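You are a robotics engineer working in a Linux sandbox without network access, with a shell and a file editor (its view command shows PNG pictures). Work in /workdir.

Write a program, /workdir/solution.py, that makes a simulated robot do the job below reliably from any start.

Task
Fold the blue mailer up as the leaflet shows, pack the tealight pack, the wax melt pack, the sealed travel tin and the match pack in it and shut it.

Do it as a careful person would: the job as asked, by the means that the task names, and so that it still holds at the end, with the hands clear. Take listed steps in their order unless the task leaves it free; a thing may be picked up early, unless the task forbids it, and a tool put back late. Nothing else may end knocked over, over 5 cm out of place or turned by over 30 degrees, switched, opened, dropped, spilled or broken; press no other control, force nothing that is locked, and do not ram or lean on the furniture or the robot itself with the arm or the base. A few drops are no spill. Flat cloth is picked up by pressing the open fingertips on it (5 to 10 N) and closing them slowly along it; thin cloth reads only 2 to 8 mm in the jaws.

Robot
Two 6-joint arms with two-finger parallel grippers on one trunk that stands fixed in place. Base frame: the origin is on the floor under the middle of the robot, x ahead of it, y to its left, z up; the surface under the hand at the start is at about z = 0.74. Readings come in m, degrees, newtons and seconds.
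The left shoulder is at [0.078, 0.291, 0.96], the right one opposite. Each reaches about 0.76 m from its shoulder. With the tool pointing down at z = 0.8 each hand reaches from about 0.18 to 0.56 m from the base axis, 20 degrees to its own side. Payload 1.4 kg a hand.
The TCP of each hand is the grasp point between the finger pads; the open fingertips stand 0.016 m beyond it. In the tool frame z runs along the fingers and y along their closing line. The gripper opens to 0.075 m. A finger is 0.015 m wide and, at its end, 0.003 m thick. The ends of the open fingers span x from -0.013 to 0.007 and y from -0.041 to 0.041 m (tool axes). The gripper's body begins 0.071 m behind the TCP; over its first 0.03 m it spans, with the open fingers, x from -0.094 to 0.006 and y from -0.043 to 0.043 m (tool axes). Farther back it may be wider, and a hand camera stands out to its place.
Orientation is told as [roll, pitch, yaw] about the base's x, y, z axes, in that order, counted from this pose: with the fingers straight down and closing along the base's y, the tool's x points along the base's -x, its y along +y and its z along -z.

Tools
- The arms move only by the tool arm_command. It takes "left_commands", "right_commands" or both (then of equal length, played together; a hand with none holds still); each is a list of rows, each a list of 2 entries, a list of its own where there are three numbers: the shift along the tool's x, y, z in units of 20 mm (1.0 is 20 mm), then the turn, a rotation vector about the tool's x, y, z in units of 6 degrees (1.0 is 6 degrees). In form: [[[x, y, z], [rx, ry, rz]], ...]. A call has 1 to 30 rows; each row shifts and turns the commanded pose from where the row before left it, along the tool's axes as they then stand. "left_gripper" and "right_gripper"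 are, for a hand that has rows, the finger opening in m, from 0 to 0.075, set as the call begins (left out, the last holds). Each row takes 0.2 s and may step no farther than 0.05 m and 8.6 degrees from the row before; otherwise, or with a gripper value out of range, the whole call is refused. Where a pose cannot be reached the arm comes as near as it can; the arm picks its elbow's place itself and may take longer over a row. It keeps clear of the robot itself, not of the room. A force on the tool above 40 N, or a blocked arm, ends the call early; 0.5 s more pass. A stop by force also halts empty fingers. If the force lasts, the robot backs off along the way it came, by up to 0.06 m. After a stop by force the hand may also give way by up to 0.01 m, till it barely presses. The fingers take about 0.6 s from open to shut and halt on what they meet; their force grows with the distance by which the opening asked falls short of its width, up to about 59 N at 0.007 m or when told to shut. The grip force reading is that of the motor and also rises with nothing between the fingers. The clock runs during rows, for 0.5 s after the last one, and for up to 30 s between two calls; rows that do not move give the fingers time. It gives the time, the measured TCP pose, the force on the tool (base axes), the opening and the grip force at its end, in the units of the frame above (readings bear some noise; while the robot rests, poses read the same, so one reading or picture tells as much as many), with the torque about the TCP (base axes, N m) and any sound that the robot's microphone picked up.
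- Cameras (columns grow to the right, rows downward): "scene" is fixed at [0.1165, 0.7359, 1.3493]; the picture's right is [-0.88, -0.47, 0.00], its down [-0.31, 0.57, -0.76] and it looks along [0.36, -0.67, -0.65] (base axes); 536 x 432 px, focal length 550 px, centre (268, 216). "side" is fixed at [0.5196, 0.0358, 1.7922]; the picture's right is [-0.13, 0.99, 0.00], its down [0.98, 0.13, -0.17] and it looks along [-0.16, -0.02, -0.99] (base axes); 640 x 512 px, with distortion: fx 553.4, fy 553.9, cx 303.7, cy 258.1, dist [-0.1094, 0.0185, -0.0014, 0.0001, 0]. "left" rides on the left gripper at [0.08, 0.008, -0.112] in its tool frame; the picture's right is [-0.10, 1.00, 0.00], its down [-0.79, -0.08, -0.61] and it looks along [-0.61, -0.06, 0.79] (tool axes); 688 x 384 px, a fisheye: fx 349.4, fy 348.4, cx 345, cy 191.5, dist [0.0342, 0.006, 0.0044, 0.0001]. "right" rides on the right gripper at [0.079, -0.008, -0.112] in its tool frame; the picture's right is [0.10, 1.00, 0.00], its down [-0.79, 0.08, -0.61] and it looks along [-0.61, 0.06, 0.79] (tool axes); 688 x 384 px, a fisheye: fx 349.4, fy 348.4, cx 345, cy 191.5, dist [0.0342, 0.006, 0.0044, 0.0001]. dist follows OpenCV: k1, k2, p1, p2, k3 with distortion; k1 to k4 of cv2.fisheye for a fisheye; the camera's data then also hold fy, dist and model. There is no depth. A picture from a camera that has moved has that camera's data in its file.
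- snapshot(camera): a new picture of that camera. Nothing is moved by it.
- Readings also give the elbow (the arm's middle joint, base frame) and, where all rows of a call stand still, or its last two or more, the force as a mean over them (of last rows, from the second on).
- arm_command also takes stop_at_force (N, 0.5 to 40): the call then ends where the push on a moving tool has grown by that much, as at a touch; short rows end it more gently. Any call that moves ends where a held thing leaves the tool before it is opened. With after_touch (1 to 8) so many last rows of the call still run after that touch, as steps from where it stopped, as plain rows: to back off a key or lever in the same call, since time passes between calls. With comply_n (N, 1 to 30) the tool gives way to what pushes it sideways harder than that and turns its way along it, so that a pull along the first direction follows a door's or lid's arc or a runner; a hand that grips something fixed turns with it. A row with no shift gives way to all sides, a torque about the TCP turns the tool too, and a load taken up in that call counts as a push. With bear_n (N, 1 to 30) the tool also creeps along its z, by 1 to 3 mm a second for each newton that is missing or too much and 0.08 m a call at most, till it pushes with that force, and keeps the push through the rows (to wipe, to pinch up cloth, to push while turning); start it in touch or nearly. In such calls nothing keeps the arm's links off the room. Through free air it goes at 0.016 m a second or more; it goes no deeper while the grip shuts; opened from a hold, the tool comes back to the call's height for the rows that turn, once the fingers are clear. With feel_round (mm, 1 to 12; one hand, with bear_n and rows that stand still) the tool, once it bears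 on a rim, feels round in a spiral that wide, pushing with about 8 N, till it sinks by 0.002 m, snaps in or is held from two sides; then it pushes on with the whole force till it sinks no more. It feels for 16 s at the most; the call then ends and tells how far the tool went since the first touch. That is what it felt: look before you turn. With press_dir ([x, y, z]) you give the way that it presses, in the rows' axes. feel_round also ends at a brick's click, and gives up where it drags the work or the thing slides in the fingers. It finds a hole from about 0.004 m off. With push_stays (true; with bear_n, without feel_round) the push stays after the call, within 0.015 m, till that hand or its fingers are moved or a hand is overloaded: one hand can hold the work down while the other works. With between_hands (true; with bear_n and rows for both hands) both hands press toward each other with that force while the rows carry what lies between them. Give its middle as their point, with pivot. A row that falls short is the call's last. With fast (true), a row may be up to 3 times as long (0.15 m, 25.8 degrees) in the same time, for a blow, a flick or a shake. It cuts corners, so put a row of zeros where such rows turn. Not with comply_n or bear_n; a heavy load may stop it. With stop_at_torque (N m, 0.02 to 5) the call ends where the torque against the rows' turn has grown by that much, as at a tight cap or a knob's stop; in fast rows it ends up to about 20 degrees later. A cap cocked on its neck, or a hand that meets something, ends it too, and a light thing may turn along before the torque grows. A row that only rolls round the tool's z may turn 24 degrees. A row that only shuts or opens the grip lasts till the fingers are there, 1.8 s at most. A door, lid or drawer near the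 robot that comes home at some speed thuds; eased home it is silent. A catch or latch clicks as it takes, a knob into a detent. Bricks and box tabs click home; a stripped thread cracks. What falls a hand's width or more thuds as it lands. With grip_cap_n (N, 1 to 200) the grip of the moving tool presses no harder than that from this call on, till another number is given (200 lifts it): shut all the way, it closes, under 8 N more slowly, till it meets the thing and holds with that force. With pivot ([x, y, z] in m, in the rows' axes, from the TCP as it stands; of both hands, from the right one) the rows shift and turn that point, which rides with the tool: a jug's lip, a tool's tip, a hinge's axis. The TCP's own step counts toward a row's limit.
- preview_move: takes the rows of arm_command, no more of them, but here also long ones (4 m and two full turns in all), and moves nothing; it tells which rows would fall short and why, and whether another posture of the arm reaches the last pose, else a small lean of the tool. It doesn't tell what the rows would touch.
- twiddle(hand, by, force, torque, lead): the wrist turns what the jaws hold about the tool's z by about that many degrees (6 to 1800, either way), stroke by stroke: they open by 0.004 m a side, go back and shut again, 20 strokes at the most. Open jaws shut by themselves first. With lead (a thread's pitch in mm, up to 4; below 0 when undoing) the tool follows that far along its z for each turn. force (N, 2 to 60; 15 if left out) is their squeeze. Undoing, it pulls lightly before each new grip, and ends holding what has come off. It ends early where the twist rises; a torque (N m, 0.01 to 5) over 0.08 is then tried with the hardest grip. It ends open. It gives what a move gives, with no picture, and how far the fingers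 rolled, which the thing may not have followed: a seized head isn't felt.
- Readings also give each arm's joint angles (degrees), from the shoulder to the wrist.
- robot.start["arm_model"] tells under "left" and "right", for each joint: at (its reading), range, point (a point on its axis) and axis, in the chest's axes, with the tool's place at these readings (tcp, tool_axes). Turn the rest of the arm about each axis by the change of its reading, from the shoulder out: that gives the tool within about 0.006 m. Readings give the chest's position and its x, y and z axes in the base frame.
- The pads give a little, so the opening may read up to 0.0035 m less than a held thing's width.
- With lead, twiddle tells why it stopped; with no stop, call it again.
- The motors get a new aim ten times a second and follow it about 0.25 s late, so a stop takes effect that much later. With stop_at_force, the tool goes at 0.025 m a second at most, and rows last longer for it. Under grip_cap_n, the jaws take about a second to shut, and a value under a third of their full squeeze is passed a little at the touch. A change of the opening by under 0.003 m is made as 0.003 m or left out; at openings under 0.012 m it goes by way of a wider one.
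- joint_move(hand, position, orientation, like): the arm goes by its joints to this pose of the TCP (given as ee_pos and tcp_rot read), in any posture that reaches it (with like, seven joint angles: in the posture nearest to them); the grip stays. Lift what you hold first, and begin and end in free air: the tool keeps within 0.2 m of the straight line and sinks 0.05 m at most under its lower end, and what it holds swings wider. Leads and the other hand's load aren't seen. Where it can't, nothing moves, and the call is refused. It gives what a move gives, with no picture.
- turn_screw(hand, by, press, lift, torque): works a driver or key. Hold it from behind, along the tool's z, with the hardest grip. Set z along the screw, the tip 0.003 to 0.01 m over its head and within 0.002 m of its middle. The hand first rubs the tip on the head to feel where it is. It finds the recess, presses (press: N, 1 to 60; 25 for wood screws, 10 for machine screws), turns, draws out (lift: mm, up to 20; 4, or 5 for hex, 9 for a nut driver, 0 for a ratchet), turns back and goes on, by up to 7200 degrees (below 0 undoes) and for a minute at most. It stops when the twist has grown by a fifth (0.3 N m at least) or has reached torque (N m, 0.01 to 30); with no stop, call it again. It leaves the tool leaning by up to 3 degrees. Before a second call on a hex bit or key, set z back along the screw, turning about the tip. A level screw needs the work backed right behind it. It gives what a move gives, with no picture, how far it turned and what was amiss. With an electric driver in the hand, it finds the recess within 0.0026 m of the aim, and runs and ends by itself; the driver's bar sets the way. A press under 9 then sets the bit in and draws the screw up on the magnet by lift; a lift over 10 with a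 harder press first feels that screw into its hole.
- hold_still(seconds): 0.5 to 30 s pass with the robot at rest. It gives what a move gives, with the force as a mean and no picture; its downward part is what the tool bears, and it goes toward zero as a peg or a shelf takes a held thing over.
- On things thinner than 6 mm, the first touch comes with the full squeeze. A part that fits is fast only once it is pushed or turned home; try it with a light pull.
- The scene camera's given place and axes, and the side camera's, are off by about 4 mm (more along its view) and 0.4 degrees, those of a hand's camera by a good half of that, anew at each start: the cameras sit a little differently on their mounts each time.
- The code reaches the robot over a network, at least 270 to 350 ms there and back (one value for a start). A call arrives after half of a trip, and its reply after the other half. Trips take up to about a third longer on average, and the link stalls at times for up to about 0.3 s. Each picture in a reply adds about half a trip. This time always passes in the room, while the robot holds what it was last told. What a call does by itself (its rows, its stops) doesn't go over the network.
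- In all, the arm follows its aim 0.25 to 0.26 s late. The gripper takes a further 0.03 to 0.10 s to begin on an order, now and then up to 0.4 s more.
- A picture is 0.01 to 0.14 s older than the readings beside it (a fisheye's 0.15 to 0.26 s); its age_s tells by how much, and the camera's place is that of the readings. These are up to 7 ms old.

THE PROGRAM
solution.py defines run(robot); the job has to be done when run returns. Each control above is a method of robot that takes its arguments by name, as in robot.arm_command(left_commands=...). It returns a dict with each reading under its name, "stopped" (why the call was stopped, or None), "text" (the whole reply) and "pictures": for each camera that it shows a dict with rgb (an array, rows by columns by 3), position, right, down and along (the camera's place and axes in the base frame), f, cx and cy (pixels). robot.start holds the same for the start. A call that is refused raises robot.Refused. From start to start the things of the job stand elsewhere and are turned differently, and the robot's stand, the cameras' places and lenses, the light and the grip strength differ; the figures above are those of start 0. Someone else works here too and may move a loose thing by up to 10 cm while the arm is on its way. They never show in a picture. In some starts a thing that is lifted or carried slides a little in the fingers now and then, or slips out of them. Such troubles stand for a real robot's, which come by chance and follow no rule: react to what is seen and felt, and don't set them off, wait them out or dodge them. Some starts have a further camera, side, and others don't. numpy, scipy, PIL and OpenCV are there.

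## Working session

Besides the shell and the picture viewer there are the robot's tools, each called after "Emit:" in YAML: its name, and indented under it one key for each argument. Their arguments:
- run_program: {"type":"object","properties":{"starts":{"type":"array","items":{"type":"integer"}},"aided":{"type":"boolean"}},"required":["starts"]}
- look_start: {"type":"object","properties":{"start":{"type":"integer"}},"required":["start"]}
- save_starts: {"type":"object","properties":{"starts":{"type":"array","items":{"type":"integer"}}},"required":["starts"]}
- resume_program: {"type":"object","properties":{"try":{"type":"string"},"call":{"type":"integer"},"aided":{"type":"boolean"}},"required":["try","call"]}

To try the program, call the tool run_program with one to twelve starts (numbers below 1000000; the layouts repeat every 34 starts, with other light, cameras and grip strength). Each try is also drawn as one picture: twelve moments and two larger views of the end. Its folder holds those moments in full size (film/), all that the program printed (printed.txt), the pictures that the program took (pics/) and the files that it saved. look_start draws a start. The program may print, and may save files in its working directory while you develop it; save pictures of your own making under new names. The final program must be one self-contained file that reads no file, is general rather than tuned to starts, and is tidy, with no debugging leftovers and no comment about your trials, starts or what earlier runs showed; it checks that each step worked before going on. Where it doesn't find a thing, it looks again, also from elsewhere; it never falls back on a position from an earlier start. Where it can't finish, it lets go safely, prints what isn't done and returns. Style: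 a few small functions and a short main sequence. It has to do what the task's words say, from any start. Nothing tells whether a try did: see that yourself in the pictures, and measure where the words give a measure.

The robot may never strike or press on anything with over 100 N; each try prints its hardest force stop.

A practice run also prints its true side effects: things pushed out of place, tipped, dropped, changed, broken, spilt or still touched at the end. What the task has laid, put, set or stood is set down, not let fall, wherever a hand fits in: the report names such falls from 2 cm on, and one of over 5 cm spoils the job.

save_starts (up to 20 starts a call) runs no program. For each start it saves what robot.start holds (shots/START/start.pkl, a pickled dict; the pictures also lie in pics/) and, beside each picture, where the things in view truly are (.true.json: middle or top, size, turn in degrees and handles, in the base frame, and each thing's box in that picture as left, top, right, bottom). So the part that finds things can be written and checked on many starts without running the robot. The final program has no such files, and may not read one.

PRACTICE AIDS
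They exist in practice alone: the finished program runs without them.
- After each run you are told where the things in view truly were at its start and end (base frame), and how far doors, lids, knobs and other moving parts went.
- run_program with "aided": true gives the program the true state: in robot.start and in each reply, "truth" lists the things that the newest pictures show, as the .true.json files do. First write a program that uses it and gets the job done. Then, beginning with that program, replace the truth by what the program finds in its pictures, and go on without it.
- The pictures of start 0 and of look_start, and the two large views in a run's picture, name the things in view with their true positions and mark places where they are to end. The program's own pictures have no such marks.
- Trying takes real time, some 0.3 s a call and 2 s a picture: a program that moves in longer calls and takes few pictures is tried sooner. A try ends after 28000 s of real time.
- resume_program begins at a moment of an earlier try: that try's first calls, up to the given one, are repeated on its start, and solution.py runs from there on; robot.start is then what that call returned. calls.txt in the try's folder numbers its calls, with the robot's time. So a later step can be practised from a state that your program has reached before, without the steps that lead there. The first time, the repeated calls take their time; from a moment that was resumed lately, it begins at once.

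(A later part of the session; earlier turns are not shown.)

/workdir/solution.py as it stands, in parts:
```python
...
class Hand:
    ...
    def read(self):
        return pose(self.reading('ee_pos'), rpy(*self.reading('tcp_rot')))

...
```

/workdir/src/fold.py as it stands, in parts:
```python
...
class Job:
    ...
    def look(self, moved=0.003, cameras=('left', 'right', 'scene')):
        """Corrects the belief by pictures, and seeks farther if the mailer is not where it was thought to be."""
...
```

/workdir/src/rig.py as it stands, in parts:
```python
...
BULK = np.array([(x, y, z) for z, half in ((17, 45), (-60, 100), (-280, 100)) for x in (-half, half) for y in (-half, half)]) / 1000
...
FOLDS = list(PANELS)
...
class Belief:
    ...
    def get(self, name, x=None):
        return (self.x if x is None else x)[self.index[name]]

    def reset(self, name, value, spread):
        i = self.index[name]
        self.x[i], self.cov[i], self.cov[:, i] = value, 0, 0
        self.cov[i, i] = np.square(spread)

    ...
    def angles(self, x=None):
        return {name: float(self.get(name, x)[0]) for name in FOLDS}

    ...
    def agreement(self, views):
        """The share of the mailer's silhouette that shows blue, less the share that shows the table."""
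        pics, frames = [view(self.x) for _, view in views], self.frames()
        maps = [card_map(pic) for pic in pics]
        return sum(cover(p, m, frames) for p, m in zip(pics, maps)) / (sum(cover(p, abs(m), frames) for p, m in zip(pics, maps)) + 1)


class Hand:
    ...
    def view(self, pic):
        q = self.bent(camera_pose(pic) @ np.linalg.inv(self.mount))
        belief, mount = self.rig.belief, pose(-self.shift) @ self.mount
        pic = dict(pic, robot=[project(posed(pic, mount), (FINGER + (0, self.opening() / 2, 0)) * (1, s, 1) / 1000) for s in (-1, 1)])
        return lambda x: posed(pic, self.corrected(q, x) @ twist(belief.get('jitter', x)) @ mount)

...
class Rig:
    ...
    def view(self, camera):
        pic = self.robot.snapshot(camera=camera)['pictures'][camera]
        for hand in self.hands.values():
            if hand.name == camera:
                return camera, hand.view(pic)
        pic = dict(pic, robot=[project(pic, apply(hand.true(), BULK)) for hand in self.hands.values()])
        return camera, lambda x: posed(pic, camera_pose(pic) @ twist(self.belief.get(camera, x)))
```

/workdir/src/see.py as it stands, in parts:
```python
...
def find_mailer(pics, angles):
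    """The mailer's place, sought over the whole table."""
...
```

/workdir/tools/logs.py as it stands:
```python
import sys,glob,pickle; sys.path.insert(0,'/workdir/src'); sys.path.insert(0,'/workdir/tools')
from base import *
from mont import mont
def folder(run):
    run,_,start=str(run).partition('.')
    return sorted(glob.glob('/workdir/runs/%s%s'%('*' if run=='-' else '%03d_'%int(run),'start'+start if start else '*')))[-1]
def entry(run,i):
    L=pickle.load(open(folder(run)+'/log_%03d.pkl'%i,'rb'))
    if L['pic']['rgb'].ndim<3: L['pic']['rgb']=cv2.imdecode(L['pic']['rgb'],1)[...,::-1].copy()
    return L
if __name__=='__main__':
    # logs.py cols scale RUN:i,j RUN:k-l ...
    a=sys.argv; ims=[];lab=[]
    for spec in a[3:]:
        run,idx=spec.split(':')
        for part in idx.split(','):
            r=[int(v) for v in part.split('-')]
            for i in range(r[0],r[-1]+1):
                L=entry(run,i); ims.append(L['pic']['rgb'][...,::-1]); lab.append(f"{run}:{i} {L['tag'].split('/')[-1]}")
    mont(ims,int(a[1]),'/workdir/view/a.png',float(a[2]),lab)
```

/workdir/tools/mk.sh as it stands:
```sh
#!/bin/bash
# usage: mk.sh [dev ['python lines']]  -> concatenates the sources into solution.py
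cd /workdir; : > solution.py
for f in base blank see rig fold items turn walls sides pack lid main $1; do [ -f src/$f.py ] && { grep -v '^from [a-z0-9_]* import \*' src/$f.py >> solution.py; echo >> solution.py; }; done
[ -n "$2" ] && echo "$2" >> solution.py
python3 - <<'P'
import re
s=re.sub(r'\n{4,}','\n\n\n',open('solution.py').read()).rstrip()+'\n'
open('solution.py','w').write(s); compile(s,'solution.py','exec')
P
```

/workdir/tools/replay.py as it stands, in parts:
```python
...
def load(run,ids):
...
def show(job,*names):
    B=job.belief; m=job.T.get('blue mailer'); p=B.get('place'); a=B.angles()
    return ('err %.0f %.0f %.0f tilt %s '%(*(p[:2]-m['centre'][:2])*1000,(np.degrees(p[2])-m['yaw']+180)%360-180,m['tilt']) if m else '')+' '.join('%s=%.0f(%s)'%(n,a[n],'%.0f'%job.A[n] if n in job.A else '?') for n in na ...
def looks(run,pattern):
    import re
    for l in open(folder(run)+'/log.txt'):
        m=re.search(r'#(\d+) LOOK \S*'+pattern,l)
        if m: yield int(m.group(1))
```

View /workdir/view/a.png

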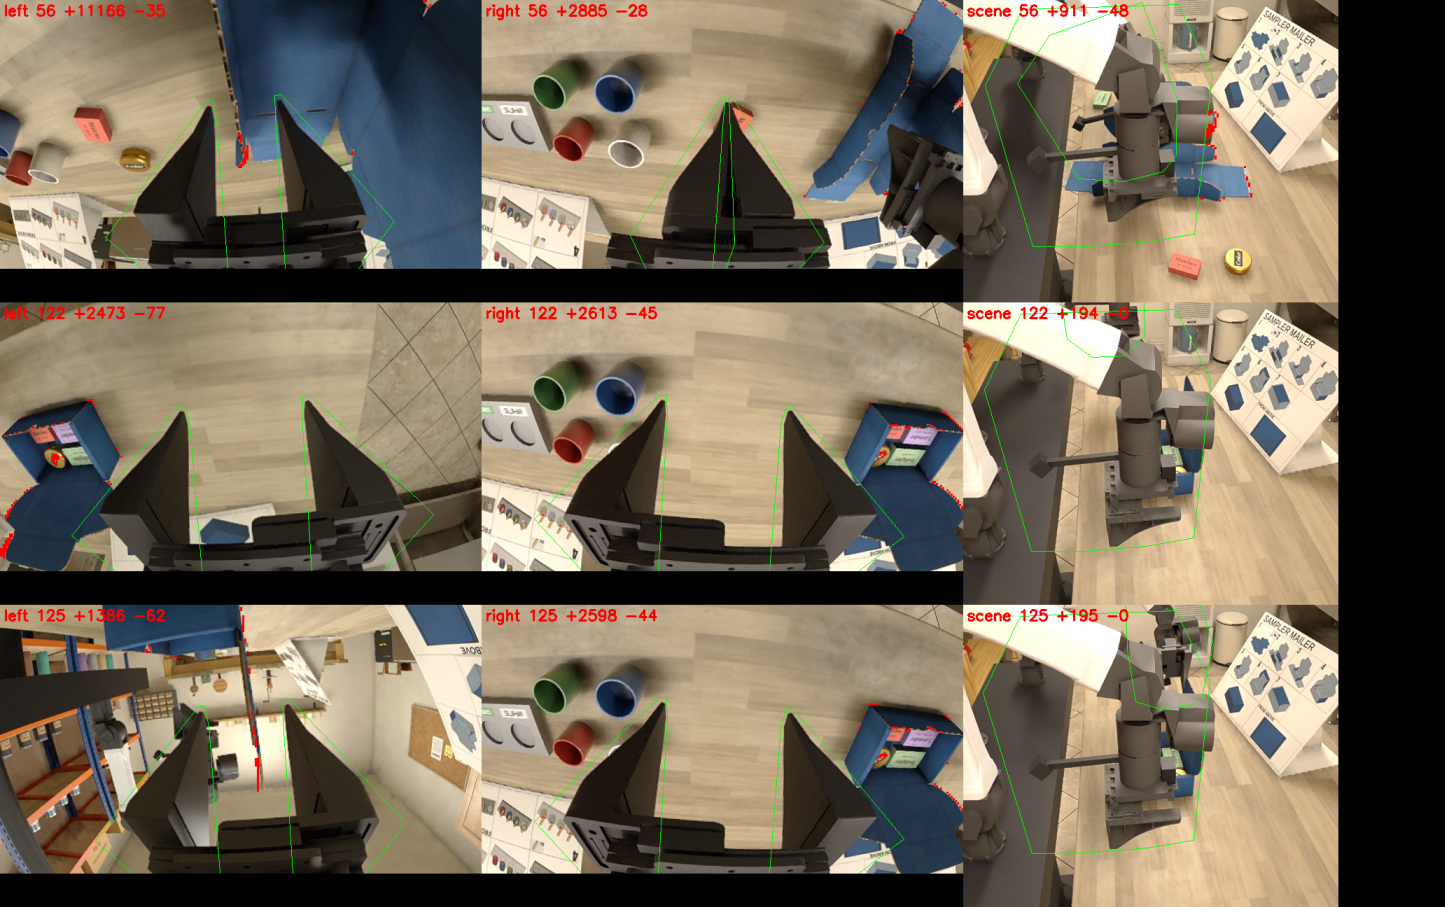

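```bash
cd /workdir; cat > /tmp/rg.py <<'E'
import sys,glob,re; sys.path.insert(0,'/workdir/tools')
from replay import *
import replay
part=int(sys.argv[1])
runs=[re.search(r'(\d+)_start(\d+)',f) for f in sorted(glob.glob('/workdir/runs/07[148]_start*'))]
runs=['%d.%s'%(int(m[1]),m[2]) for m in runs][part::2]
B0=replay.BULK.copy()
def err(job):
    m=job.T.get('blue mailer'); p=job.belief.get('place')
    return np.array([*(p[:2]-m['centre'][:2])*1000,(np.degrees(p[2])-m['yaw']+180)%360-180]) if m else np.zeros(3)
for run in runs:
    ids=[i for i in range(1,5) if 'seek_mailer' in entry(run,i)['tag']]
    job=load(run,ids); p=find_mailer([job.rig.view(c)[1](job.belief.x) for c in job.cams],{}); job.belief.reset('place',p,0.01)
    o='%s seek %s'%(run,np.round(err(job)))
    worst=0; lo=1
    for n in list(looks(run,''))[int(run[-1])%6::6]:
        tag=entry(run,n)['tag']; ids=[]
        for i in range(n,n-4,-1):
            L=entry(run,i)
            if L['tag']!=tag or L['cam'] in [c for _,c in ids]: break
            ids.append((i,L['cam']))
        ids=[i for i,_ in ids][::-1]; R=[]
        for bulk in (B0,B0*1e-3):
            replay.BULK=bulk; job=load(run,ids)
            try: v=job.look(0.006,job.cams); ag=job.belief.agreement(v)
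            except Failed: ag=0
            R.append((err(job),np.array(list(job.belief.angles().values())),ag,job))
        replay.BULK=B0; lo=min(lo,R[0][2])
        d=abs(R[0][0]-R[1][0]).max(); da=abs(R[0][1]-R[1][1]); k=FOLDS[da.argmax()]
        if d>1.5 or da.max()>5: o+='\n   #%d %s new %s | old %s'%(n,tag,show(R[0][3],k),show(R[1][3],k))
    print(o,'min ag %.2f'%lo,flush=True)
E
(timeout 560 python3 /tmp/rg.py 0 > /tmp/a.txt 2>&1 & timeout 560 python3 /tmp/rg.py 1 > /tmp/b.txt 2>&1; wait); cat /tmp/a.txt /tmp/b.txt
```

```text
71.0 seek [-17.  -4.  -1.] min ag 0.92
71.14 seek [6. 4. 2.] min ag 0.94
71.17 seek [ 7. -2.  0.] min ag 0.95
71.24 seek [-4. -1.  1.] min ag 0.95
71.30 seek [-13.  -5.   4.] min ag 0.95
71.32 seek [2. 2. 1.] min ag 0.97
74.40 seek [ 8. -5. -4.] min ag 0.95
74.45 seek [13. -8.  1.] min ag 0.96
74.47 seek [ 0.  6. -1.] min ag 0.96
74.49 seek [-10.   0.  -0.] min ag 0.98
74.52 seek [-7. -4. -1.] min ag 0.95
74.54 seek [-7. -2.  2.] min ag 0.96
78.61 seek [-1.  6. -0.] min ag 0.92
78.69 seek [ 2. -3. -1.] min ag 0.93
78.71 seek [-3.  7.  0.] min ag 0.92
78.73 seek [ 1. -1.  0.] min ag 0.91
78.75 seek [3. 0. 0.] min ag 0.98
78.77 seek [ 5. -3. -3.] min ag 0.95
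71.10 seek [10.  1. -1.] min ag 0.94
71.16 seek [-0.  2. -1.] min ag 0.95
71.18 seek [-7. -2. -1.] min ag 0.98
71.29 seek [-5.  7. -0.] min ag 0.96
71.31 seek [6. 4. 0.] min ag 0.93
71.33 seek [-3. -3.  1.] min ag 0.97
74.44 seek [ 1. -1.  1.] min ag 0.97
74.46 seek [11. -5.  1.] min ag 0.94
74.48 seek [3. 3. 1.] min ag 0.95
74.50 seek [ 1.  2. -1.] min ag 0.89
74.53 seek [-6. -3. -0.] min ag 0.94
74.55 seek [4. 5. 1.] min ag 0.94
78.68 seek [-14.  -2.   0.] min ag 0.95
78.70 seek [10. -5. -1.] min ag 0.95
78.72 seek [3. 6. 3.] min ag 0.89
78.74 seek [ 7. -2. -3.] min ag 0.94
78.76 seek [ 5. -5. -1.] min ag 0.96
78.78 seek [ 4.  1. -0.] min ag 0.97
```

```bash
cd /workdir; tools/mk.sh dev 'DEV.retry=True'; python3 -c "import ast;ast.parse(open('/workdir/solution.py').read())"; wc -l solution.py
```

```text
2061 solution.py
```

Emit:
run_program:
  starts: [76,72,68,79,80,81,82,83,84,85,86,87]
  aided: true

```text
start 76: the program ran to its end; ended at 917 s after 515 calls; force stops 0; side effects: none; picture: runs/079_start76/film.png
truly, at the start (base frame, m): blue mailer middle [0.379, 0.017, 0.741], turned 151.0 degrees; tealight pack middle [0.56, 0.225, 0.749], turned 84.0 degrees; blue mailer inside top [0.377, 0.013, 0.743], turned 151.0 degrees; wax melt pack middle [0.478, 0.338, 0.749], turned 137.0 degrees; sealed travel tin middle [0.573, -0.278, 0.75], turned 31.0 degrees; match pack middle [0.321, -0.416, 0.748], turned 123.0 degrees; blue votive cup middle [0.39, -0.56, 0.766], turned -90.0 degrees; green votive cup middle [0.39, -0.66, 0.766], turned -90.0 degrees; white votive cup middle [0.49, -0.56, 0.766], turned -90.0 degrees; red votive cup middle [0.49, -0.66, 0.766], turned -90.0 degrees; blue mailer right front ear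 middle [0.32, 0.149, 0.741], turned to -0.0 degrees (shut 90.0, open 0.0); blue mailer tuck flap middle [0.252, -0.208, 0.741], turned to -0.0 degrees (shut 90.0, open 0.0); blue mailer left lid wing middle [0.382, -0.187, 0.741], turned to 0.0 degrees (shut 90.0, open 0.0); blue mailer right inner wall middle [0.216, 0.108, 0.741], turned to -0.0 degrees (shut 90.0, open 0.0); blue mailer right wall top middle [0.244, 0.093, 0.741], turned to -0.0 degrees (shut 90.0, open 0.0); blue mailer right outer wall middle [0.272, 0.077, 0.741], turned to -0.0 degrees (shut 90.0, open 0.0)
truly, at the end (base frame, m): blue mailer left wall top middle [0.408, 0.099, 0.8], turned to 80.5 degrees (shut 90.0, open 0.0); blue mailer left outer wall middle [0.408, 0.102, 0.771], turned to 89.6 degrees (shut 90.0, open 0.0); blue mailer right wall top middle [0.41, -0.082, 0.8], turned to 81.6 degrees (shut 90.0, open 0.0); blue mailer left inner wall middle [0.408, 0.095, 0.772], turned to 98.7 degrees (shut 90.0, open 0.0); blue votive cup middle [0.39, -0.56, 0.766], turned -90.0 degrees; blue mailer right outer wall middle [0.41, -0.085, 0.771], turned to 89.6 degrees (shut 90.0, open 0.0); blue mailer right inner wall middle [0.41, -0.078, 0.772], turned to 97.6 degrees (shut 90.0, open 0.0); blue mailer right lid wing middle [0.409, -0.073, 0.776], turned to 92.1 degrees (shut 90.0, open 0.0); blue mailer front wall middle [0.349, 0.008, 0.77], turned to 89.1 degrees (shut 90.0, open 0.0); white votive cup middle [0.49, -0.56, 0.766], turned -90.0 degrees; blue mailer lid middle [0.409, 0.009, 0.797], turned to 91.0 degrees (shut 90.0, open 0.0); green votive cup middle [0.39, -0.66, 0.766], turned -90.0 degrees; red votive cup middle [0.49, -0.66, 0.766], turned -90.0 degrees
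truly, parts that move: blue mailer right front ear turns from 90 (shut) to 0 (open) degrees: -0 at the start, -35 to 166 on the way, 89.5 at the end; blue mailer tuck flap turns from 90 (shut) to 0 (open) degrees: -0 at the start, -0 to 129 on the way, 88.6 at the end; blue mailer left lid wing turns from 90 (shut) to 0 (open) degrees: 0 at the start, -1.5 to 172 on the way, 92.6 at the end; blue mailer right inner wall turns from 90 (shut) to 0 (open) degrees: -0 at the start, -0 to 111.5 on the way, 97.6 at the end; blue mailer right wall top turns from 90 (shut) to 0 (open) degrees: -0 at the start, -0 to 99 on the way, 81.6 at the end; blue mailer right outer wall turns from 90 (shut) to 0 (open) degrees: -0 at the start, -1.3 to 90.6 on the way, 89.6 at the end; blue mailer lid turns from 90 (shut) to 0 (open) degrees: -0 at the start, -19.2 to 91 on the way, 91 at the end; blue mailer right lid wing turns from 90 (shut) to 0 (open) degrees: 0 at the start, 0 to 172 on the way, 92.1 at the end
END 912.3

start 72: the program ran to its end; ended at 941 s after 526 calls; force stops 0; side effects: none; picture: runs/079_start72/film.png
truly, at the start (base frame, m): blue mailer middle [0.426, 0.05, 0.741], turned -88.0 degrees; tealight pack middle [0.369, 0.321, 0.749], turned 16.0 degrees; blue mailer inside top [0.43, 0.05, 0.743], turned -88.0 degrees; wax melt pack middle [0.477, 0.34, 0.749], turned -47.0 degrees; sealed travel tin middle [0.514, -0.244, 0.75], turned -172.0 degrees; match pack middle [0.483, -0.314, 0.748], turned -15.0 degrees; blue mailer right inner wall middle [0.433, -0.137, 0.741], turned to 0.0 degrees (shut 90.0, open 0.0); blue mailer right wall top middle [0.432, -0.105, 0.741], turned to 0.0 degrees (shut 90.0, open 0.0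); blue mailer right front ear middle [0.343, -0.069, 0.741], turned to -0.0 degrees (shut 90.0, open 0.0); blue mailer right outer wall middle [0.43, -0.073, 0.741], turned to -0.0 degrees (shut 90.0, open 0.0); blue mailer left front ear middle [0.335, 0.163, 0.741], turned to -0.0 degrees (shut 90.0, open 0.0); blue mailer right back ear middle [0.517, -0.063, 0.741], turned to 0.0 degrees (shut 90.0, open 0.0); blue mailer front wall middle [0.338, 0.047, 0.741], turned to 0.0 degrees (shut 90.0, open 0.0); blue mailer left outer wall middle [0.421, 0.172, 0.741], turned to -0.0 degrees (shut 90.0, open 0.0); blue mailer left wall top middle [0.42, 0.205, 0.741], turned to 0.0 degrees (shut 90.0, open 0.0); blue mailer left inner wall middle [0.419, 0.236, 0.741], turned to 0.0 degrees (shut 90.0, open 0.0)
truly, at the end (base frame, m): blue votive cup middle [0.39, -0.51, 0.766], turned -90.0 degrees; blue mailer left wall top middle [0.395, 0.096, 0.8], turned to 80.2 degrees (shut 90.0, open 0.0); blue mailer right wall top middle [0.393, -0.084, 0.8], turned to 81.8 degrees (shut 90.0, open 0.0); blue mailer left outer wall middle [0.395, 0.099, 0.771], turned to 89.6 degrees (shut 90.0, open 0.0); blue mailer right outer wall middle [0.393, -0.088, 0.771], turned to 89.6 degrees (shut 90.0, open 0.0); blue mailer left inner wall middle [0.394, 0.092, 0.772], turned to 99.0 degrees (shut 90.0, open 0.0); blue mailer right inner wall middle [0.393, -0.08, 0.772], turned to 97.4 degrees (shut 90.0, open 0.0); blue mailer right lid wing middle [0.393, -0.076, 0.776], turned to 90.4 degrees (shut 90.0, open 0.0); white votive cup middle [0.49, -0.51, 0.766], turned -90.0 degrees; green votive cup middle [0.39, -0.61, 0.766], turned -90.0 degrees; blue mailer front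 wall middle [0.334, 0.007, 0.77], turned to 89.2 degrees (shut 90.0, open 0.0); blue mailer lid middle [0.394, 0.006, 0.797], turned to 91.1 degrees (shut 90.0, open 0.0); red votive cup middle [0.49, -0.61, 0.766], turned -90.0 degrees; blue mailer back wall middle [0.452, 0.005, 0.771], turned to 91.2 degrees (shut 90.0, open 0.0)
truly, parts that move: blue mailer right inner wall turns from 90 (shut) to 0 (open) degrees: 0 at the start, 0 to 111 on the way, 97.4 at the end; blue mailer right wall top turns from 90 (shut) to 0 (open) degrees: 0 at the start, 0 to 99.1 on the way, 81.8 at the end; blue mailer right front ear turns from 90 (shut) to 0 (open) degrees: -0 at the start, -36 to 166.1 on the way, 89.5 at the end; blue mailer right outer wall turns from 90 (shut) to 0 (open) degrees: -0 at the start, -0 to 90.6 on the way, 89.6 at the end; blue mailer left front ear turns from 90 (shut) to 0 (open) degrees: -0 at the start, -36 to 166.6 on the way, 89.5 at the end; blue mailer right back ear turns from 90 (shut) to 0 (open) degrees: 0 at the start, -38.8 to 171.4 on the way, 89.5 at the end; blue mailer front wall turns from 90 (shut) to 0 (open) degrees: 0 at the start, 0 to 149 on the way, 89.2 at the end; blue mailer left outer wall turns from 90 (shut) to 0 (open) degrees: -0 at the start, -0 to 90.6 on the way, 89.6 at the end
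retry at 788 c432: a hand could not get to its place
END 935.5

start 68: the program ran to its end; ended at 881 s after 488 calls; force stops 0; side effects: none; picture: runs/079_start68/film.png
truly, at the start (base frame, m): blue mailer middle [0.363, 0.011, 0.741], turned -43.0 degrees; tealight pack middle [0.249, 0.328, 0.749], turned -103.0 degrees; blue mailer inside top [0.365, 0.014, 0.743], turned -43.0 degrees; wax melt pack middle [0.353, 0.337, 0.749], turned 24.0 degrees; sealed travel tin middle [0.365, -0.221, 0.75], turned 72.0 degrees; match pack middle [0.401, -0.306, 0.748], turned -26.0 degrees; blue mailer front wall middle [0.303, -0.053, 0.741], turned to 0.0 degrees (shut 90.0, open 0.0); blue mailer right front ear middle [0.388, -0.131, 0.741], turned to -0.0 degrees (shut 90.0, open 0.0); blue mailer left outer wall middle [0.273, 0.095, 0.741], turned to -0.0 degrees (shut 90.0, open 0.0); blue mailer left back ear middle [0.337, 0.154, 0.741], turned to 0.0 degrees (shut 90.0, open 0.0); blue mailer left wall top middle [0.249, 0.117, 0.741], turned to 0.0 degrees (shut 90.0, open 0.0); blue mailer left inner wall middle [0.226, 0.139, 0.741], turned to 0.0 degrees (shut 90.0, open 0.0); blue mailer right outer wall middle [0.452, -0.072, 0.741], turned to -0.0 degrees (shut 90.0, open 0.0); blue mailer left front ear middle [0.219, 0.027, 0.741], turned to -0.0 degrees (shut 90.0, open 0.0); blue mailer back wall middle [0.423, 0.076, 0.741], turned to -0.0 degrees (shut 90.0, open 0.0); blue mailer right wall top middle [0.476, -0.094, 0.741], turned to 0.0 degrees (shut 90.0, open 0.0)
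truly, at the end (base frame, m): blue votive cup middle [0.34, -0.46, 0.766], turned -90.0 degrees; white votive cup middle [0.44, -0.46, 0.766], turned -90.0 degrees; green votive cup middle [0.34, -0.56, 0.766], turned -90.0 degrees; blue mailer left wall top middle [0.398, 0.095, 0.8], turned to 80.1 degrees (shut 90.0, open 0.0); blue mailer right wall top middle [0.402, -0.086, 0.8], turned to 83.4 degrees (shut 90.0, open 0.0); blue mailer left outer wall middle [0.397, 0.098, 0.771], turned to 89.6 degrees (shut 90.0, open 0.0); blue mailer right outer wall middle [0.402, -0.089, 0.771], turned to 89.6 degrees (shut 90.0, open 0.0); blue mailer left inner wall middle [0.398, 0.091, 0.772], turned to 99.1 degrees (shut 90.0, open 0.0); blue mailer right inner wall middle [0.402, -0.082, 0.772], turned to 95.8 degrees (shut 90.0, open 0.0); blue mailer right lid wing middle [0.402, -0.077, 0.776], turned to 92.3 degrees (shut 90.0, open 0.0); red votive cup middle [0.44, -0.56, 0.766], turned -90.0 degrees; blue mailer front wall middle [0.341, 0.003, 0.77], turned to 89.2 degrees (shut 90.0, open 0.0); blue mailer tuck flap middle [0.344, 0.003, 0.769], turned to 88.4 degrees (shut 90.0, open 0.0); blue mailer lid middle [0.4, 0.005, 0.797], turned to 91.1 degrees (shut 90.0, open 0.0); blue mailer back wall middle [0.458, 0.006, 0.771], turned to 91.2 degrees (shut 90.0, open 0.0)
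truly, parts that move: blue mailer front wall turns from 90 (shut) to 0 (open) degrees: 0 at the start, 0 to 150.9 on the way, 89.2 at the end; blue mailer right front ear turns from 90 (shut) to 0 (open) degrees: -0 at the start, -40.9 to 166.3 on the way, 89.5 at the end; blue mailer left outer wall turns from 90 (shut) to 0 (open) degrees: -0 at the start, -0 to 90.6 on the way, 89.6 at the end; blue mailer left back ear turns from 90 (shut) to 0 (open) degrees: 0 at the start, -61.4 to 172 on the way, 89.5 at the end; blue mailer left wall top turns from 90 (shut) to 0 (open) degrees: 0 at the start, 0 to 98.9 on the way, 80.1 at the end; blue mailer left inner wall turns from 90 (shut) to 0 (open) degrees: 0 at the start, 0 to 107.9 on the way, 99.1 at the end; blue mailer right outer wall turns from 90 (shut) to 0 (open) degrees: -0 at the start, -0 to 90.6 on the way, 89.6 at the end; blue mailer left front ear turns from 90 (shut) to 0 (open) degrees: -0 at the start, -43.7 to 166.2 on the way, 89.5 at the end
END 876.1

start 79: the program ran to its end; ended at 926 s after 490 calls; force stops 0; side effects: none; picture: runs/079_start79/film.png
truly, at the start (base frame, m): blue mailer middle [0.422, -0.116, 0.741], turned -1.0 degrees; tealight pack middle [0.351, 0.283, 0.749], turned 172.0 degrees; blue mailer inside top [0.422, -0.112, 0.743], turned -1.0 degrees; wax melt pack middle [0.283, 0.164, 0.749], turned -119.0 degrees; sealed travel tin middle [0.34, -0.34, 0.75], turned 129.0 degrees; match pack middle [0.246, -0.329, 0.748], turned 150.0 degrees; blue mailer left lid wing middle [0.321, 0.06, 0.741], turned to 0.0 degrees (shut 90.0, open 0.0); blue mailer left front ear middle [0.305, -0.202, 0.741], turned to -0.0 degrees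 (shut 90.0, open 0.0); blue mailer left back ear middle [0.307, -0.028, 0.741], turned to 0.0 degrees (shut 90.0, open 0.0); blue mailer front wall middle [0.421, -0.204, 0.741], turned to 0.0 degrees (shut 90.0, open 0.0); blue mailer left outer wall middle [0.3, -0.115, 0.741], turned to -0.0 degrees (shut 90.0, open 0.0); blue mailer left wall top middle [0.267, -0.115, 0.741], turned to 0.0 degrees (shut 90.0, open 0.0); blue mailer left inner wall middle [0.236, -0.114, 0.741], turned to 0.0 degrees (shut 90.0, open 0.0); blue mailer lid middle [0.424, 0.058, 0.741], turned to -0.0 degrees (shut 90.0, open 0.0); blue mailer back wall middle [0.423, -0.028, 0.741], turned to -0.0 degrees (shut 90.0, open 0.0); blue mailer tuck flap middle [0.425, 0.141, 0.741], turned to -0.0 degrees (shut 90.0, open 0.0)
truly, at the end (base frame, m): blue mailer left wall top middle [0.399, 0.096, 0.8], turned to 80.6 degrees (shut 90.0, open 0.0); blue votive cup middle [0.34, -0.56, 0.766], turned -90.0 degrees; blue mailer left outer wall middle [0.399, 0.099, 0.771], turned to 89.6 degrees (shut 90.0, open 0.0); blue mailer right wall top middle [0.412, -0.084, 0.8], turned to 81.0 degrees (shut 90.0, open 0.0); blue mailer left inner wall middle [0.399, 0.092, 0.772], turned to 98.6 degrees (shut 90.0, open 0.0); blue mailer left lid wing middle [0.4, 0.087, 0.776], turned to 92.2 degrees (shut 90.0, open 0.0); blue mailer right outer wall middle [0.412, -0.088, 0.771], turned to 89.6 degrees (shut 90.0, open 0.0); blue mailer right inner wall middle [0.412, -0.08, 0.772], turned to 98.2 degrees (shut 90.0, open 0.0); white votive cup middle [0.44, -0.56, 0.766], turned -90.0 degrees; blue mailer lid middle [0.406, 0.006, 0.797], turned to 91.0 degrees (shut 90.0, open 0.0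); blue mailer front wall middle [0.346, 0.001, 0.77], turned to 89.1 degrees (shut 90.0, open 0.0); green votive cup middle [0.34, -0.66, 0.766], turned -90.0 degrees; blue mailer back wall middle [0.464, 0.01, 0.771], turned to 91.3 degrees (shut 90.0, open 0.0); red votive cup middle [0.44, -0.66, 0.766], turned -90.0 degrees
truly, parts that move: blue mailer left lid wing turns from 90 (shut) to 0 (open) degrees: 0 at the start, -0.3 to 172 on the way, 92.2 at the end; blue mailer left front ear turns from 90 (shut) to 0 (open) degrees: -0 at the start, -23.9 to 166.4 on the way, 89.5 at the end; blue mailer left back ear turns from 90 (shut) to 0 (open) degrees: 0 at the start, -27.9 to 170.6 on the way, 89.6 at the end; blue mailer front wall turns from 90 (shut) to 0 (open) degrees: 0 at the start, 0 to 145.2 on the way, 89.1 at the end; blue mailer left outer wall turns from 90 (shut) to 0 (open) degrees: -0 at the start, -0 to 90.7 on the way, 89.6 at the end; blue mailer left wall top turns from 90 (shut) to 0 (open) degrees: 0 at the start, 0 to 98.5 on the way, 80.6 at the end; blue mailer left inner wall turns from 90 (shut) to 0 (open) degrees: 0 at the start, 0 to 110.8 on the way, 98.6 at the end; blue mailer lid turns from 90 (shut) to 0 (open) degrees: -0 at the start, -8.4 to 91 on the way, 91 at the end
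END 920.4

start 80: the program ran to its end; ended at 919 s after 491 calls; force stops 0; side effects: none; picture: runs/079_start80/film.png
truly, at the start (base frame, m): blue mailer middle [0.402, -0.084, 0.741], turned -104.0 degrees; tealight pack middle [0.554, 0.3, 0.749], turned -154.0 degrees; blue mailer inside top [0.406, -0.085, 0.743], turned -104.0 degrees; wax melt pack middle [0.563, 0.183, 0.749], turned 58.0 degrees; sealed travel tin middle [0.53, -0.317, 0.75], turned 14.0 degrees; match pack middle [0.537, -0.404, 0.748], turned -26.0 degrees; blue mailer left front ear middle [0.345, 0.049, 0.741], turned to -0.0 degrees (shut 90.0, open 0.0); blue mailer right front ear middle [0.291, -0.177, 0.741], turned to -0.0 degrees (shut 90.0, open 0.0); blue mailer left wall top middle [0.439, 0.066, 0.741], turned to 0.0 degrees (shut 90.0, open 0.0); blue mailer left inner wall middle [0.446, 0.097, 0.741], turned to 0.0 degrees (shut 90.0, open 0.0); blue mailer left outer wall middle [0.431, 0.035, 0.741], turned to -0.0 degrees (shut 90.0, open 0.0); blue mailer right outer wall middle [0.373, -0.204, 0.741], turned to -0.0 degrees (shut 90.0, open 0.0); blue mailer right wall top middle [0.366, -0.235, 0.741], turned to 0.0 degrees (shut 90.0, open 0.0); blue mailer front wall middle [0.317, -0.064, 0.741], turned to 0.0 degrees (shut 90.0, open 0.0); blue mailer right inner wall middle [0.358, -0.266, 0.741], turned to 0.0 degrees (shut 90.0, open 0.0); blue mailer right back ear middle [0.459, -0.218, 0.741], turned to 0.0 degrees (shut 90.0, open 0.0)
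truly, at the end (base frame, m): blue mailer middle [0.419, 0.004, 0.741], turned -87.0 degrees; blue mailer left wall top middle [0.415, 0.094, 0.8], turned to 80.4 degrees (shut 90.0, open 0.0); blue votive cup middle [0.39, -0.56, 0.766], turned -90.0 degrees; blue mailer right wall top middle [0.423, -0.086, 0.8], turned to 80.4 degrees (shut 90.0, open 0.0); blue mailer left outer wall middle [0.414, 0.098, 0.771], turned to 89.6 degrees (shut 90.0, open 0.0); blue mailer left inner wall middle [0.415, 0.091, 0.772], turned to 98.7 degrees (shut 90.0, open 0.0); blue mailer right outer wall middle [0.423, -0.089, 0.771], turned to 89.6 degrees (shut 90.0, open 0.0); blue mailer right inner wall middle [0.423, -0.082, 0.772], turned to 98.8 degrees (shut 90.0, open 0.0); white votive cup middle [0.49, -0.56, 0.766], turned -90.0 degrees; blue mailer front wall middle [0.36, 0.001, 0.77], turned to 89.2 degrees (shut 90.0, open 0.0); blue mailer lid middle [0.419, 0.004, 0.797], turned to 91.1 degrees (shut 90.0, open 0.0); green votive cup middle [0.39, -0.66, 0.766], turned -90.0 degrees; blue mailer back wall middle [0.477, 0.007, 0.771], turned to 91.2 degrees (shut 90.0, open 0.0); red votive cup middle [0.49, -0.66, 0.766], turned -90.0 degrees
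truly, parts that move: blue mailer left front ear turns from 90 (shut) to 0 (open) degrees: -0 at the start, -21.4 to 166 on the way, 89.5 at the end; blue mailer right front ear turns from 90 (shut) to 0 (open) degrees: -0 at the start, -21.4 to 166.3 on the way, 89.5 at the end; blue mailer left wall top turns from 90 (shut) to 0 (open) degrees: 0 at the start, 0 to 99 on the way, 80.4 at the end; blue mailer left inner wall turns from 90 (shut) to 0 (open) degrees: 0 at the start, 0 to 107.2 on the way, 98.7 at the end; blue mailer left outer wall turns from 90 (shut) to 0 (open) degrees: -0 at the start, -0 to 90.6 on the way, 89.6 at the end; blue mailer right outer wall turns from 90 (shut) to 0 (open) degrees: -0 at the start, -0 to 90.6 on the way, 89.6 at the end; blue mailer right wall top turns from 90 (shut) to 0 (open) degrees: 0 at the start, -0.1 to 98.6 on the way, 80.4 at the end; blue mailer front wall turns from 90 (shut) to 0 (open) degrees: 0 at the start, 0 to 144.5 on the way, 89.2 at the end
END 914.0

start 81: the program ran to its end; ended at 898 s after 492 calls; force stops 0; side effects: none; picture: runs/079_start81/film.png
truly, at the start (base frame, m): blue mailer middle [0.372, -0.021, 0.741], turned -80.0 degrees; tealight pack middle [0.356, 0.316, 0.749], turned 169.0 degrees; blue mailer inside top [0.376, -0.02, 0.743], turned -80.0 degrees; wax melt pack middle [0.514, 0.308, 0.749], turned 70.0 degrees; sealed travel tin middle [0.486, -0.4, 0.75], turned -78.0 degrees; match pack middle [0.567, -0.309, 0.748], turned -77.0 degrees; blue votive cup middle [0.39, -0.51, 0.766], turned -90.0 degrees; blue mailer left outer wall middle [0.352, 0.1, 0.741], turned to -0.0 degrees (shut 90.0, open 0.0); blue mailer left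 wall top middle [0.346, 0.132, 0.741], turned to 0.0 degrees (shut 90.0, open 0.0); blue mailer left front ear middle [0.267, 0.079, 0.741], turned to -0.0 degrees (shut 90.0, open 0.0); blue mailer left inner wall middle [0.341, 0.163, 0.741], turned to 0.0 degrees (shut 90.0, open 0.0); green votive cup middle [0.39, -0.61, 0.766], turned -90.0 degrees; blue mailer left back ear middle [0.438, 0.108, 0.741], turned to 0.0 degrees (shut 90.0, open 0.0); blue mailer front wall middle [0.286, -0.036, 0.741], turned to 0.0 degrees (shut 90.0, open 0.0); white votive cup middle [0.49, -0.51, 0.766], turned -90.0 degrees; blue mailer back wall middle [0.459, -0.006, 0.741], turned to -0.0 degrees (shut 90.0, open 0.0)
truly, at the end (base frame, m): blue votive cup middle [0.39, -0.51, 0.766], turned -90.0 degrees; blue mailer left wall top middle [0.418, 0.096, 0.8], turned to 80.1 degrees (shut 90.0, open 0.0); blue mailer right wall top middle [0.409, -0.084, 0.8], turned to 83.6 degrees (shut 90.0, open 0.0); blue mailer left outer wall middle [0.418, 0.1, 0.771], turned to 89.6 degrees (shut 90.0, open 0.0); blue mailer left inner wall middle [0.418, 0.093, 0.772], turned to 99.1 degrees (shut 90.0, open 0.0); blue mailer right outer wall middle [0.409, -0.087, 0.771], turned to 89.6 degrees (shut 90.0, open 0.0); blue mailer right inner wall middle [0.409, -0.08, 0.772], turned to 95.6 degrees (shut 90.0, open 0.0); blue mailer right lid wing middle [0.409, -0.075, 0.776], turned to 91.1 degrees (shut 90.0, open 0.0); white votive cup middle [0.49, -0.51, 0.766], turned -90.0 degrees; green votive cup middle [0.39, -0.61, 0.766], turned -90.0 degrees; blue mailer front wall middle [0.354, 0.009, 0.77], turned to 89.1 degrees (shut 90.0, open 0.0); blue mailer tuck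 flap middle [0.357, 0.009, 0.769], turned to 88.6 degrees (shut 90.0, open 0.0); blue mailer lid middle [0.414, 0.006, 0.797], turned to 91.0 degrees (shut 90.0, open 0.0); red votive cup middle [0.49, -0.61, 0.766], turned -90.0 degrees; blue mailer back wall middle [0.472, 0.003, 0.771], turned to 91.3 degrees (shut 90.0, open 0.0)
truly, parts that move: blue mailer left outer wall turns from 90 (shut) to 0 (open) degrees: -0 at the start, -0 to 90.6 on the way, 89.6 at the end; blue mailer left wall top turns from 90 (shut) to 0 (open) degrees: 0 at the start, 0 to 98.9 on the way, 80.1 at the end; blue mailer left front ear turns from 90 (shut) to 0 (open) degrees: -0 at the start, -28.4 to 165.7 on the way, 89.5 at the end; blue mailer left inner wall turns from 90 (shut) to 0 (open) degrees: 0 at the start, 0 to 111 on the way, 99.1 at the end; blue mailer left back ear turns from 90 (shut) to 0 (open) degrees: 0 at the start, -32.1 to 172 on the way, 89.5 at the end; blue mailer front wall turns from 90 (shut) to 0 (open) degrees: 0 at the start, 0 to 147.2 on the way, 89.1 at the end; blue mailer back wall turns from 90 (shut) to 0 (open) degrees: -0 at the start, -0 to 147.9 on the way, 91.3 at the end; blue mailer right inner wall turns from 90 (shut) to 0 (open) degrees: 0 at the start, 0 to 110.9 on the way, 95.6 at the end
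END 893.0

start 82: the program ran to its end; ended at 899 s after 510 calls; force stops 0; side effects: none; picture: runs/079_start82/film.png
truly, at the start (base frame, m): blue mailer middle [0.435, -0.082, 0.741], turned 2.0 degrees; tealight pack middle [0.445, 0.307, 0.749], turned 145.0 degrees; blue mailer inside top [0.435, -0.078, 0.743], turned 2.0 degrees; wax melt pack middle [0.692, 0.286, 0.749], turned -147.0 degrees; sealed travel tin middle [0.583, -0.344, 0.75], turned 106.0 degrees; match pack middle [0.487, -0.296, 0.748], turned 131.0 degrees; blue mailer left lid wing middle [0.325, 0.09, 0.741], turned to 0.0 degrees (shut 90.0, open 0.0); blue mailer left front ear middle [0.323, -0.173, 0.741], turned to -0.0 degrees (shut 90.0, open 0.0); blue mailer left back ear middle [0.316, 0.001, 0.741], turned to 0.0 degrees (shut 90.0, open 0.0); blue mailer lid middle [0.429, 0.093, 0.741], turned to -0.0 degrees (shut 90.0, open 0.0); blue mailer front wall middle [0.439, -0.169, 0.741], turned to 0.0 degrees (shut 90.0, open 0.0); blue mailer left outer wall middle [0.313, -0.086, 0.741], turned to -0.0 degrees (shut 90.0, open 0.0); blue mailer back wall middle [0.432, 0.006, 0.741], turned to -0.0 degrees (shut 90.0, open 0.0); blue mailer tuck flap middle [0.426, 0.175, 0.741], turned to -0.0 degrees (shut 90.0, open 0.0); blue mailer left wall top middle [0.281, -0.088, 0.741], turned to -0.0 degrees (shut 90.0, open 0.0); blue mailer left inner wall middle [0.249, -0.089, 0.741], turned to -0.0 degrees (shut 90.0, open 0.0)
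truly, at the end (base frame, m): blue votive cup middle [0.39, -0.51, 0.766], turned -90.0 degrees; blue mailer left wall top middle [0.415, 0.09, 0.8], turned to 80.4 degrees (shut 90.0, open 0.0); blue mailer right wall top middle [0.411, -0.09, 0.8], turned to 80.4 degrees (shut 90.0, open 0.0); blue mailer left outer wall middle [0.415, 0.094, 0.771], turned to 89.6 degrees (shut 90.0, open 0.0); blue mailer left inner wall middle [0.415, 0.087, 0.772], turned to 98.8 degrees (shut 90.0, open 0.0); blue mailer right outer wall middle [0.411, -0.093, 0.771], turned to 89.6 degrees (shut 90.0, open 0.0); blue mailer right inner wall middle [0.411, -0.086, 0.772], turned to 98.8 degrees (shut 90.0, open 0.0); white votive cup middle [0.49, -0.51, 0.766], turned -90.0 degrees; green votive cup middle [0.39, -0.61, 0.766], turned -90.0 degrees; blue mailer front wall middle [0.354, 0.002, 0.77], turned to 89.3 degrees (shut 90.0, open 0.0); blue mailer tuck flap middle [0.357, 0.001, 0.769], turned to 88.4 degrees (shut 90.0, open 0.0); blue mailer lid middle [0.413, 0.0, 0.797], turned to 91.2 degrees (shut 90.0, open 0.0); red votive cup middle [0.49, -0.61, 0.766], turned -90.0 degrees; blue mailer back wall middle [0.471, -0.001, 0.771], turned to 91.1 degrees (shut 90.0, open 0.0)
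truly, parts that move: blue mailer left lid wing turns from 90 (shut) to 0 (open) degrees: 0 at the start, -1.2 to 172 on the way, 92.4 at the end; blue mailer left front ear turns from 90 (shut) to 0 (open) degrees: -0 at the start, -27.9 to 166.4 on the way, 89.5 at the end; blue mailer left back ear turns from 90 (shut) to 0 (open) degrees: 0 at the start, -30 to 171.5 on the way, 89.5 at the end; blue mailer lid turns from 90 (shut) to 0 (open) degrees: -0 at the start, -10.5 to 91.2 on the way, 91.2 at the end; blue mailer front wall turns from 90 (shut) to 0 (open) degrees: 0 at the start, 0 to 146.8 on the way, 89.3 at the end; blue mailer left outer wall turns from 90 (shut) to 0 (open) degrees: -0 at the start, -0 to 90.6 on the way, 89.6 at the end; blue mailer back wall turns from 90 (shut) to 0 (open) degrees: -0 at the start, -0 to 147.4 on the way, 91.1 at the end; blue mailer tuck flap turns from 90 (shut) to 0 (open) degrees: -0 at the start, -0 to 125.5 on the way, 88.4 at the end
END 894.8

start 83: the program ran to its end; ended at 888 s after 507 calls; force stops 0; side effects: none; picture: runs/079_start83/film.png
truly, at the start (base frame, m): blue mailer middle [0.332, 0.031, 0.741], turned -70.0 degrees; tealight pack middle [0.26, 0.362, 0.749], turned -40.0 degrees; blue mailer inside top [0.335, 0.033, 0.743], turned -70.0 degrees; wax melt pack middle [0.499, 0.404, 0.749], turned -24.0 degrees; sealed travel tin middle [0.223, -0.194, 0.75], turned 177.0 degrees; match pack middle [0.513, -0.137, 0.748], turned 132.0 degrees; blue mailer front wall middle [0.249, 0.002, 0.741], turned to 0.0 degrees (shut 90.0, open 0.0); blue mailer right front ear middle [0.289, -0.107, 0.741], turned to -0.0 degrees (shut 90.0, open 0.0);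 blue mailer left back ear middle [0.374, 0.17, 0.741], turned to 0.0 degrees (shut 90.0, open 0.0); blue mailer left inner wall middle [0.269, 0.207, 0.741], turned to 0.0 degrees (shut 90.0, open 0.0); blue mailer left wall top middle [0.28, 0.177, 0.741], turned to 0.0 degrees (shut 90.0, open 0.0); blue mailer left outer wall middle [0.29, 0.147, 0.741], turned to -0.0 degrees (shut 90.0, open 0.0); blue mailer right outer wall middle [0.373, -0.084, 0.741], turned to -0.0 degrees (shut 90.0, open 0.0); blue mailer left lid wing middle [0.462, 0.188, 0.741], turned to 0.0 degrees (shut 90.0, open 0.0); blue mailer right wall top middle [0.384, -0.115, 0.741], turned to 0.0 degrees (shut 90.0, open 0.0); blue mailer right inner wall middle [0.395, -0.144, 0.741], turned to 0.0 degrees (shut 90.0, open 0.0)
truly, at the end (base frame, m): blue votive cup middle [0.29, -0.46, 0.766], turned -90.0 degrees; white votive cup middle [0.39, -0.46, 0.766], turned -90.0 degrees; green votive cup middle [0.29, -0.56, 0.766], turned -90.0 degrees; blue mailer left wall top middle [0.4, 0.092, 0.8], turned to 80.3 degrees (shut 90.0, open 0.0); blue mailer right wall top middle [0.408, -0.089, 0.8], turned to 81.9 degrees (shut 90.0, open 0.0); blue mailer left outer wall middle [0.4, 0.095, 0.771], turned to 89.6 degrees (shut 90.0, open 0.0); red votive cup middle [0.39, -0.56, 0.766], turned -90.0 degrees; blue mailer right outer wall middle [0.409, -0.092, 0.771], turned to 89.6 degrees (shut 90.0, open 0.0); blue mailer left inner wall middle [0.4, 0.088, 0.772], turned to 98.9 degrees (shut 90.0, open 0.0); blue mailer right inner wall middle [0.408, -0.085, 0.772], turned to 97.4 degrees (shut 90.0, open 0.0); blue mailer right lid wing middle [0.408, -0.08, 0.776], turned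 to 91.2 degrees (shut 90.0, open 0.0); blue mailer front wall middle [0.345, -0.001, 0.77], turned to 89.1 degrees (shut 90.0, open 0.0); blue mailer tuck flap middle [0.348, -0.001, 0.769], turned to 88.6 degrees (shut 90.0, open 0.0); blue mailer lid middle [0.404, 0.002, 0.797], turned to 91.0 degrees (shut 90.0, open 0.0); blue mailer back wall middle [0.462, 0.004, 0.771], turned to 91.3 degrees (shut 90.0, open 0.0)
truly, parts that move: blue mailer front wall turns from 90 (shut) to 0 (open) degrees: 0 at the start, 0 to 147.9 on the way, 89.1 at the end; blue mailer right front ear turns from 90 (shut) to 0 (open) degrees: -0 at the start, -30.7 to 166.3 on the way, 89.5 at the end; blue mailer left back ear turns from 90 (shut) to 0 (open) degrees: 0 at the start, -58.6 to 172 on the way, 89.5 at the end; blue mailer left inner wall turns from 90 (shut) to 0 (open) degrees: 0 at the start, 0 to 111.6 on the way, 98.9 at the end; blue mailer left wall top turns from 90 (shut) to 0 (open) degrees: 0 at the start, 0 to 98.9 on the way, 80.3 at the end; blue mailer left outer wall turns from 90 (shut) to 0 (open) degrees: -0 at the start, -0 to 90.6 on the way, 89.6 at the end; blue mailer right outer wall turns from 90 (shut) to 0 (open) degrees: -0 at the start, -0 to 90.6 on the way, 89.6 at the end; blue mailer left lid wing turns from 90 (shut) to 0 (open) degrees: 0 at the start, -1.2 to 172 on the way, 91.7 at the end
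END 883.8

start 84: the program ran to its end; ended at 894 s after 498 calls; force stops 0; side effects: none; picture: runs/079_start84/film.png
truly, at the start (base frame, m): blue mailer middle [0.334, 0.03, 0.741], turned -164.0 degrees; tealight pack middle [0.5, 0.22, 0.749], turned 154.0 degrees; blue mailer inside top [0.336, 0.026, 0.743], turned -164.0 degrees; wax melt pack middle [0.303, 0.316, 0.749], turned 153.0 degrees; sealed travel tin middle [0.207, -0.175, 0.75], turned 63.0 degrees; match pack middle [0.45, -0.28, 0.748], turned -137.0 degrees; blue mailer back wall middle [0.359, -0.054, 0.741], turned to -0.0 degrees (shut 90.0, open 0.0); blue mailer right back ear middle [0.247, -0.085, 0.741], turned to 0.0 degrees (shut 90.0, open 0.0); blue mailer lid middle [0.383, -0.137, 0.741], turned to -0.0 degrees (shut 90.0, open 0.0); blue mailer right lid wing middle [0.284, -0.167, 0.741], turned to 0.0 degrees (shut 90.0, open 0.0); blue mailer front wall middle [0.31, 0.114, 0.741], turned to 0.0 degrees (shut 90.0, open 0.0); blue mailer right outer wall middle [0.217, -0.004, 0.741], turned to -0.0 degrees (shut 90.0, open 0.0); blue mailer right wall top middle [0.186, -0.013, 0.741], turned to 0.0 degrees (shut 90.0, open 0.0); blue mailer tuck flap middle [0.406, -0.217, 0.741], turned to -0.0 degrees (shut 90.0, open 0.0); blue mailer left back ear middle [0.47, -0.021, 0.741], turned to 0.0 degrees (shut 90.0, open 0.0); blue mailer left lid wing middle [0.483, -0.11, 0.741], turned to 0.0 degrees (shut 90.0, open 0.0)
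truly, at the end (base frame, m): blue votive cup middle [0.29, -0.51, 0.766], turned -90.0 degrees; white votive cup middle [0.39, -0.51, 0.766], turned -90.0 degrees; blue mailer left wall top middle [0.405, 0.101, 0.8], turned to 80.3 degrees (shut 90.0, open 0.0); blue mailer left outer wall middle [0.405, 0.105, 0.771], turned to 89.6 degrees (shut 90.0, open 0.0); blue mailer left inner wall middle [0.405, 0.097, 0.772], turned to 98.9 degrees (shut 90.0, open 0.0); blue mailer right wall top middle [0.407, -0.079, 0.8], turned to 80.6 degrees (shut 90.0, open 0.0); blue mailer right outer wall middle [0.407, -0.082, 0.771], turned to 89.6 degrees (shut 90.0, open 0.0); blue mailer right inner wall middle [0.407, -0.075, 0.772], turned to 98.6 degrees (shut 90.0, open 0.0); blue mailer right lid wing middle [0.407, -0.071, 0.776], turned to 91.0 degrees (shut 90.0, open 0.0); green votive cup middle [0.29, -0.61, 0.766], turned -90.0 degrees; red votive cup middle [0.39, -0.61, 0.766], turned -90.0 degrees; blue mailer front wall middle [0.347, 0.01, 0.77], turned to 89.1 degrees (shut 90.0, open 0.0); blue mailer lid middle [0.406, 0.011, 0.797], turned to 91.0 degrees (shut 90.0, open 0.0); blue mailer back wall middle [0.465, 0.012, 0.771], turned to 91.3 degrees (shut 90.0, open 0.0)
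truly, parts that move: blue mailer back wall turns from 90 (shut) to 0 (open) degrees: -0 at the start, -0 to 154.6 on the way, 91.3 at the end; blue mailer right back ear turns from 90 (shut) to 0 (open) degrees: 0 at the start, -57.3 to 172 on the way, 89.5 at the end; blue mailer lid turns from 90 (shut) to 0 (open) degrees: -0 at the start, -19.7 to 91 on the way, 91 at the end; blue mailer right lid wing turns from 90 (shut) to 0 (open) degrees: 0 at the start, 0 to 172 on the way, 91 at the end; blue mailer front wall turns from 90 (shut) to 0 (open) degrees: 0 at the start, 0 to 147.3 on the way, 89.1 at the end; blue mailer right outer wall turns from 90 (shut) to 0 (open) degrees: -0 at the start, -0 to 90.6 on the way, 89.6 at the end; blue mailer right wall top turns from 90 (shut) to 0 (open) degrees: 0 at the start, 0 to 99 on the way, 80.6 at the end; blue mailer tuck flap turns from 90 (shut) to 0 (open) degrees: -0 at the start, -0.1 to 123.8 on the way, 88.6 at the end
END 889.4

start 85: the program ran to its end; ended at 943 s after 529 calls; force stops 0; side effects: none; picture: runs/079_start85/film.png
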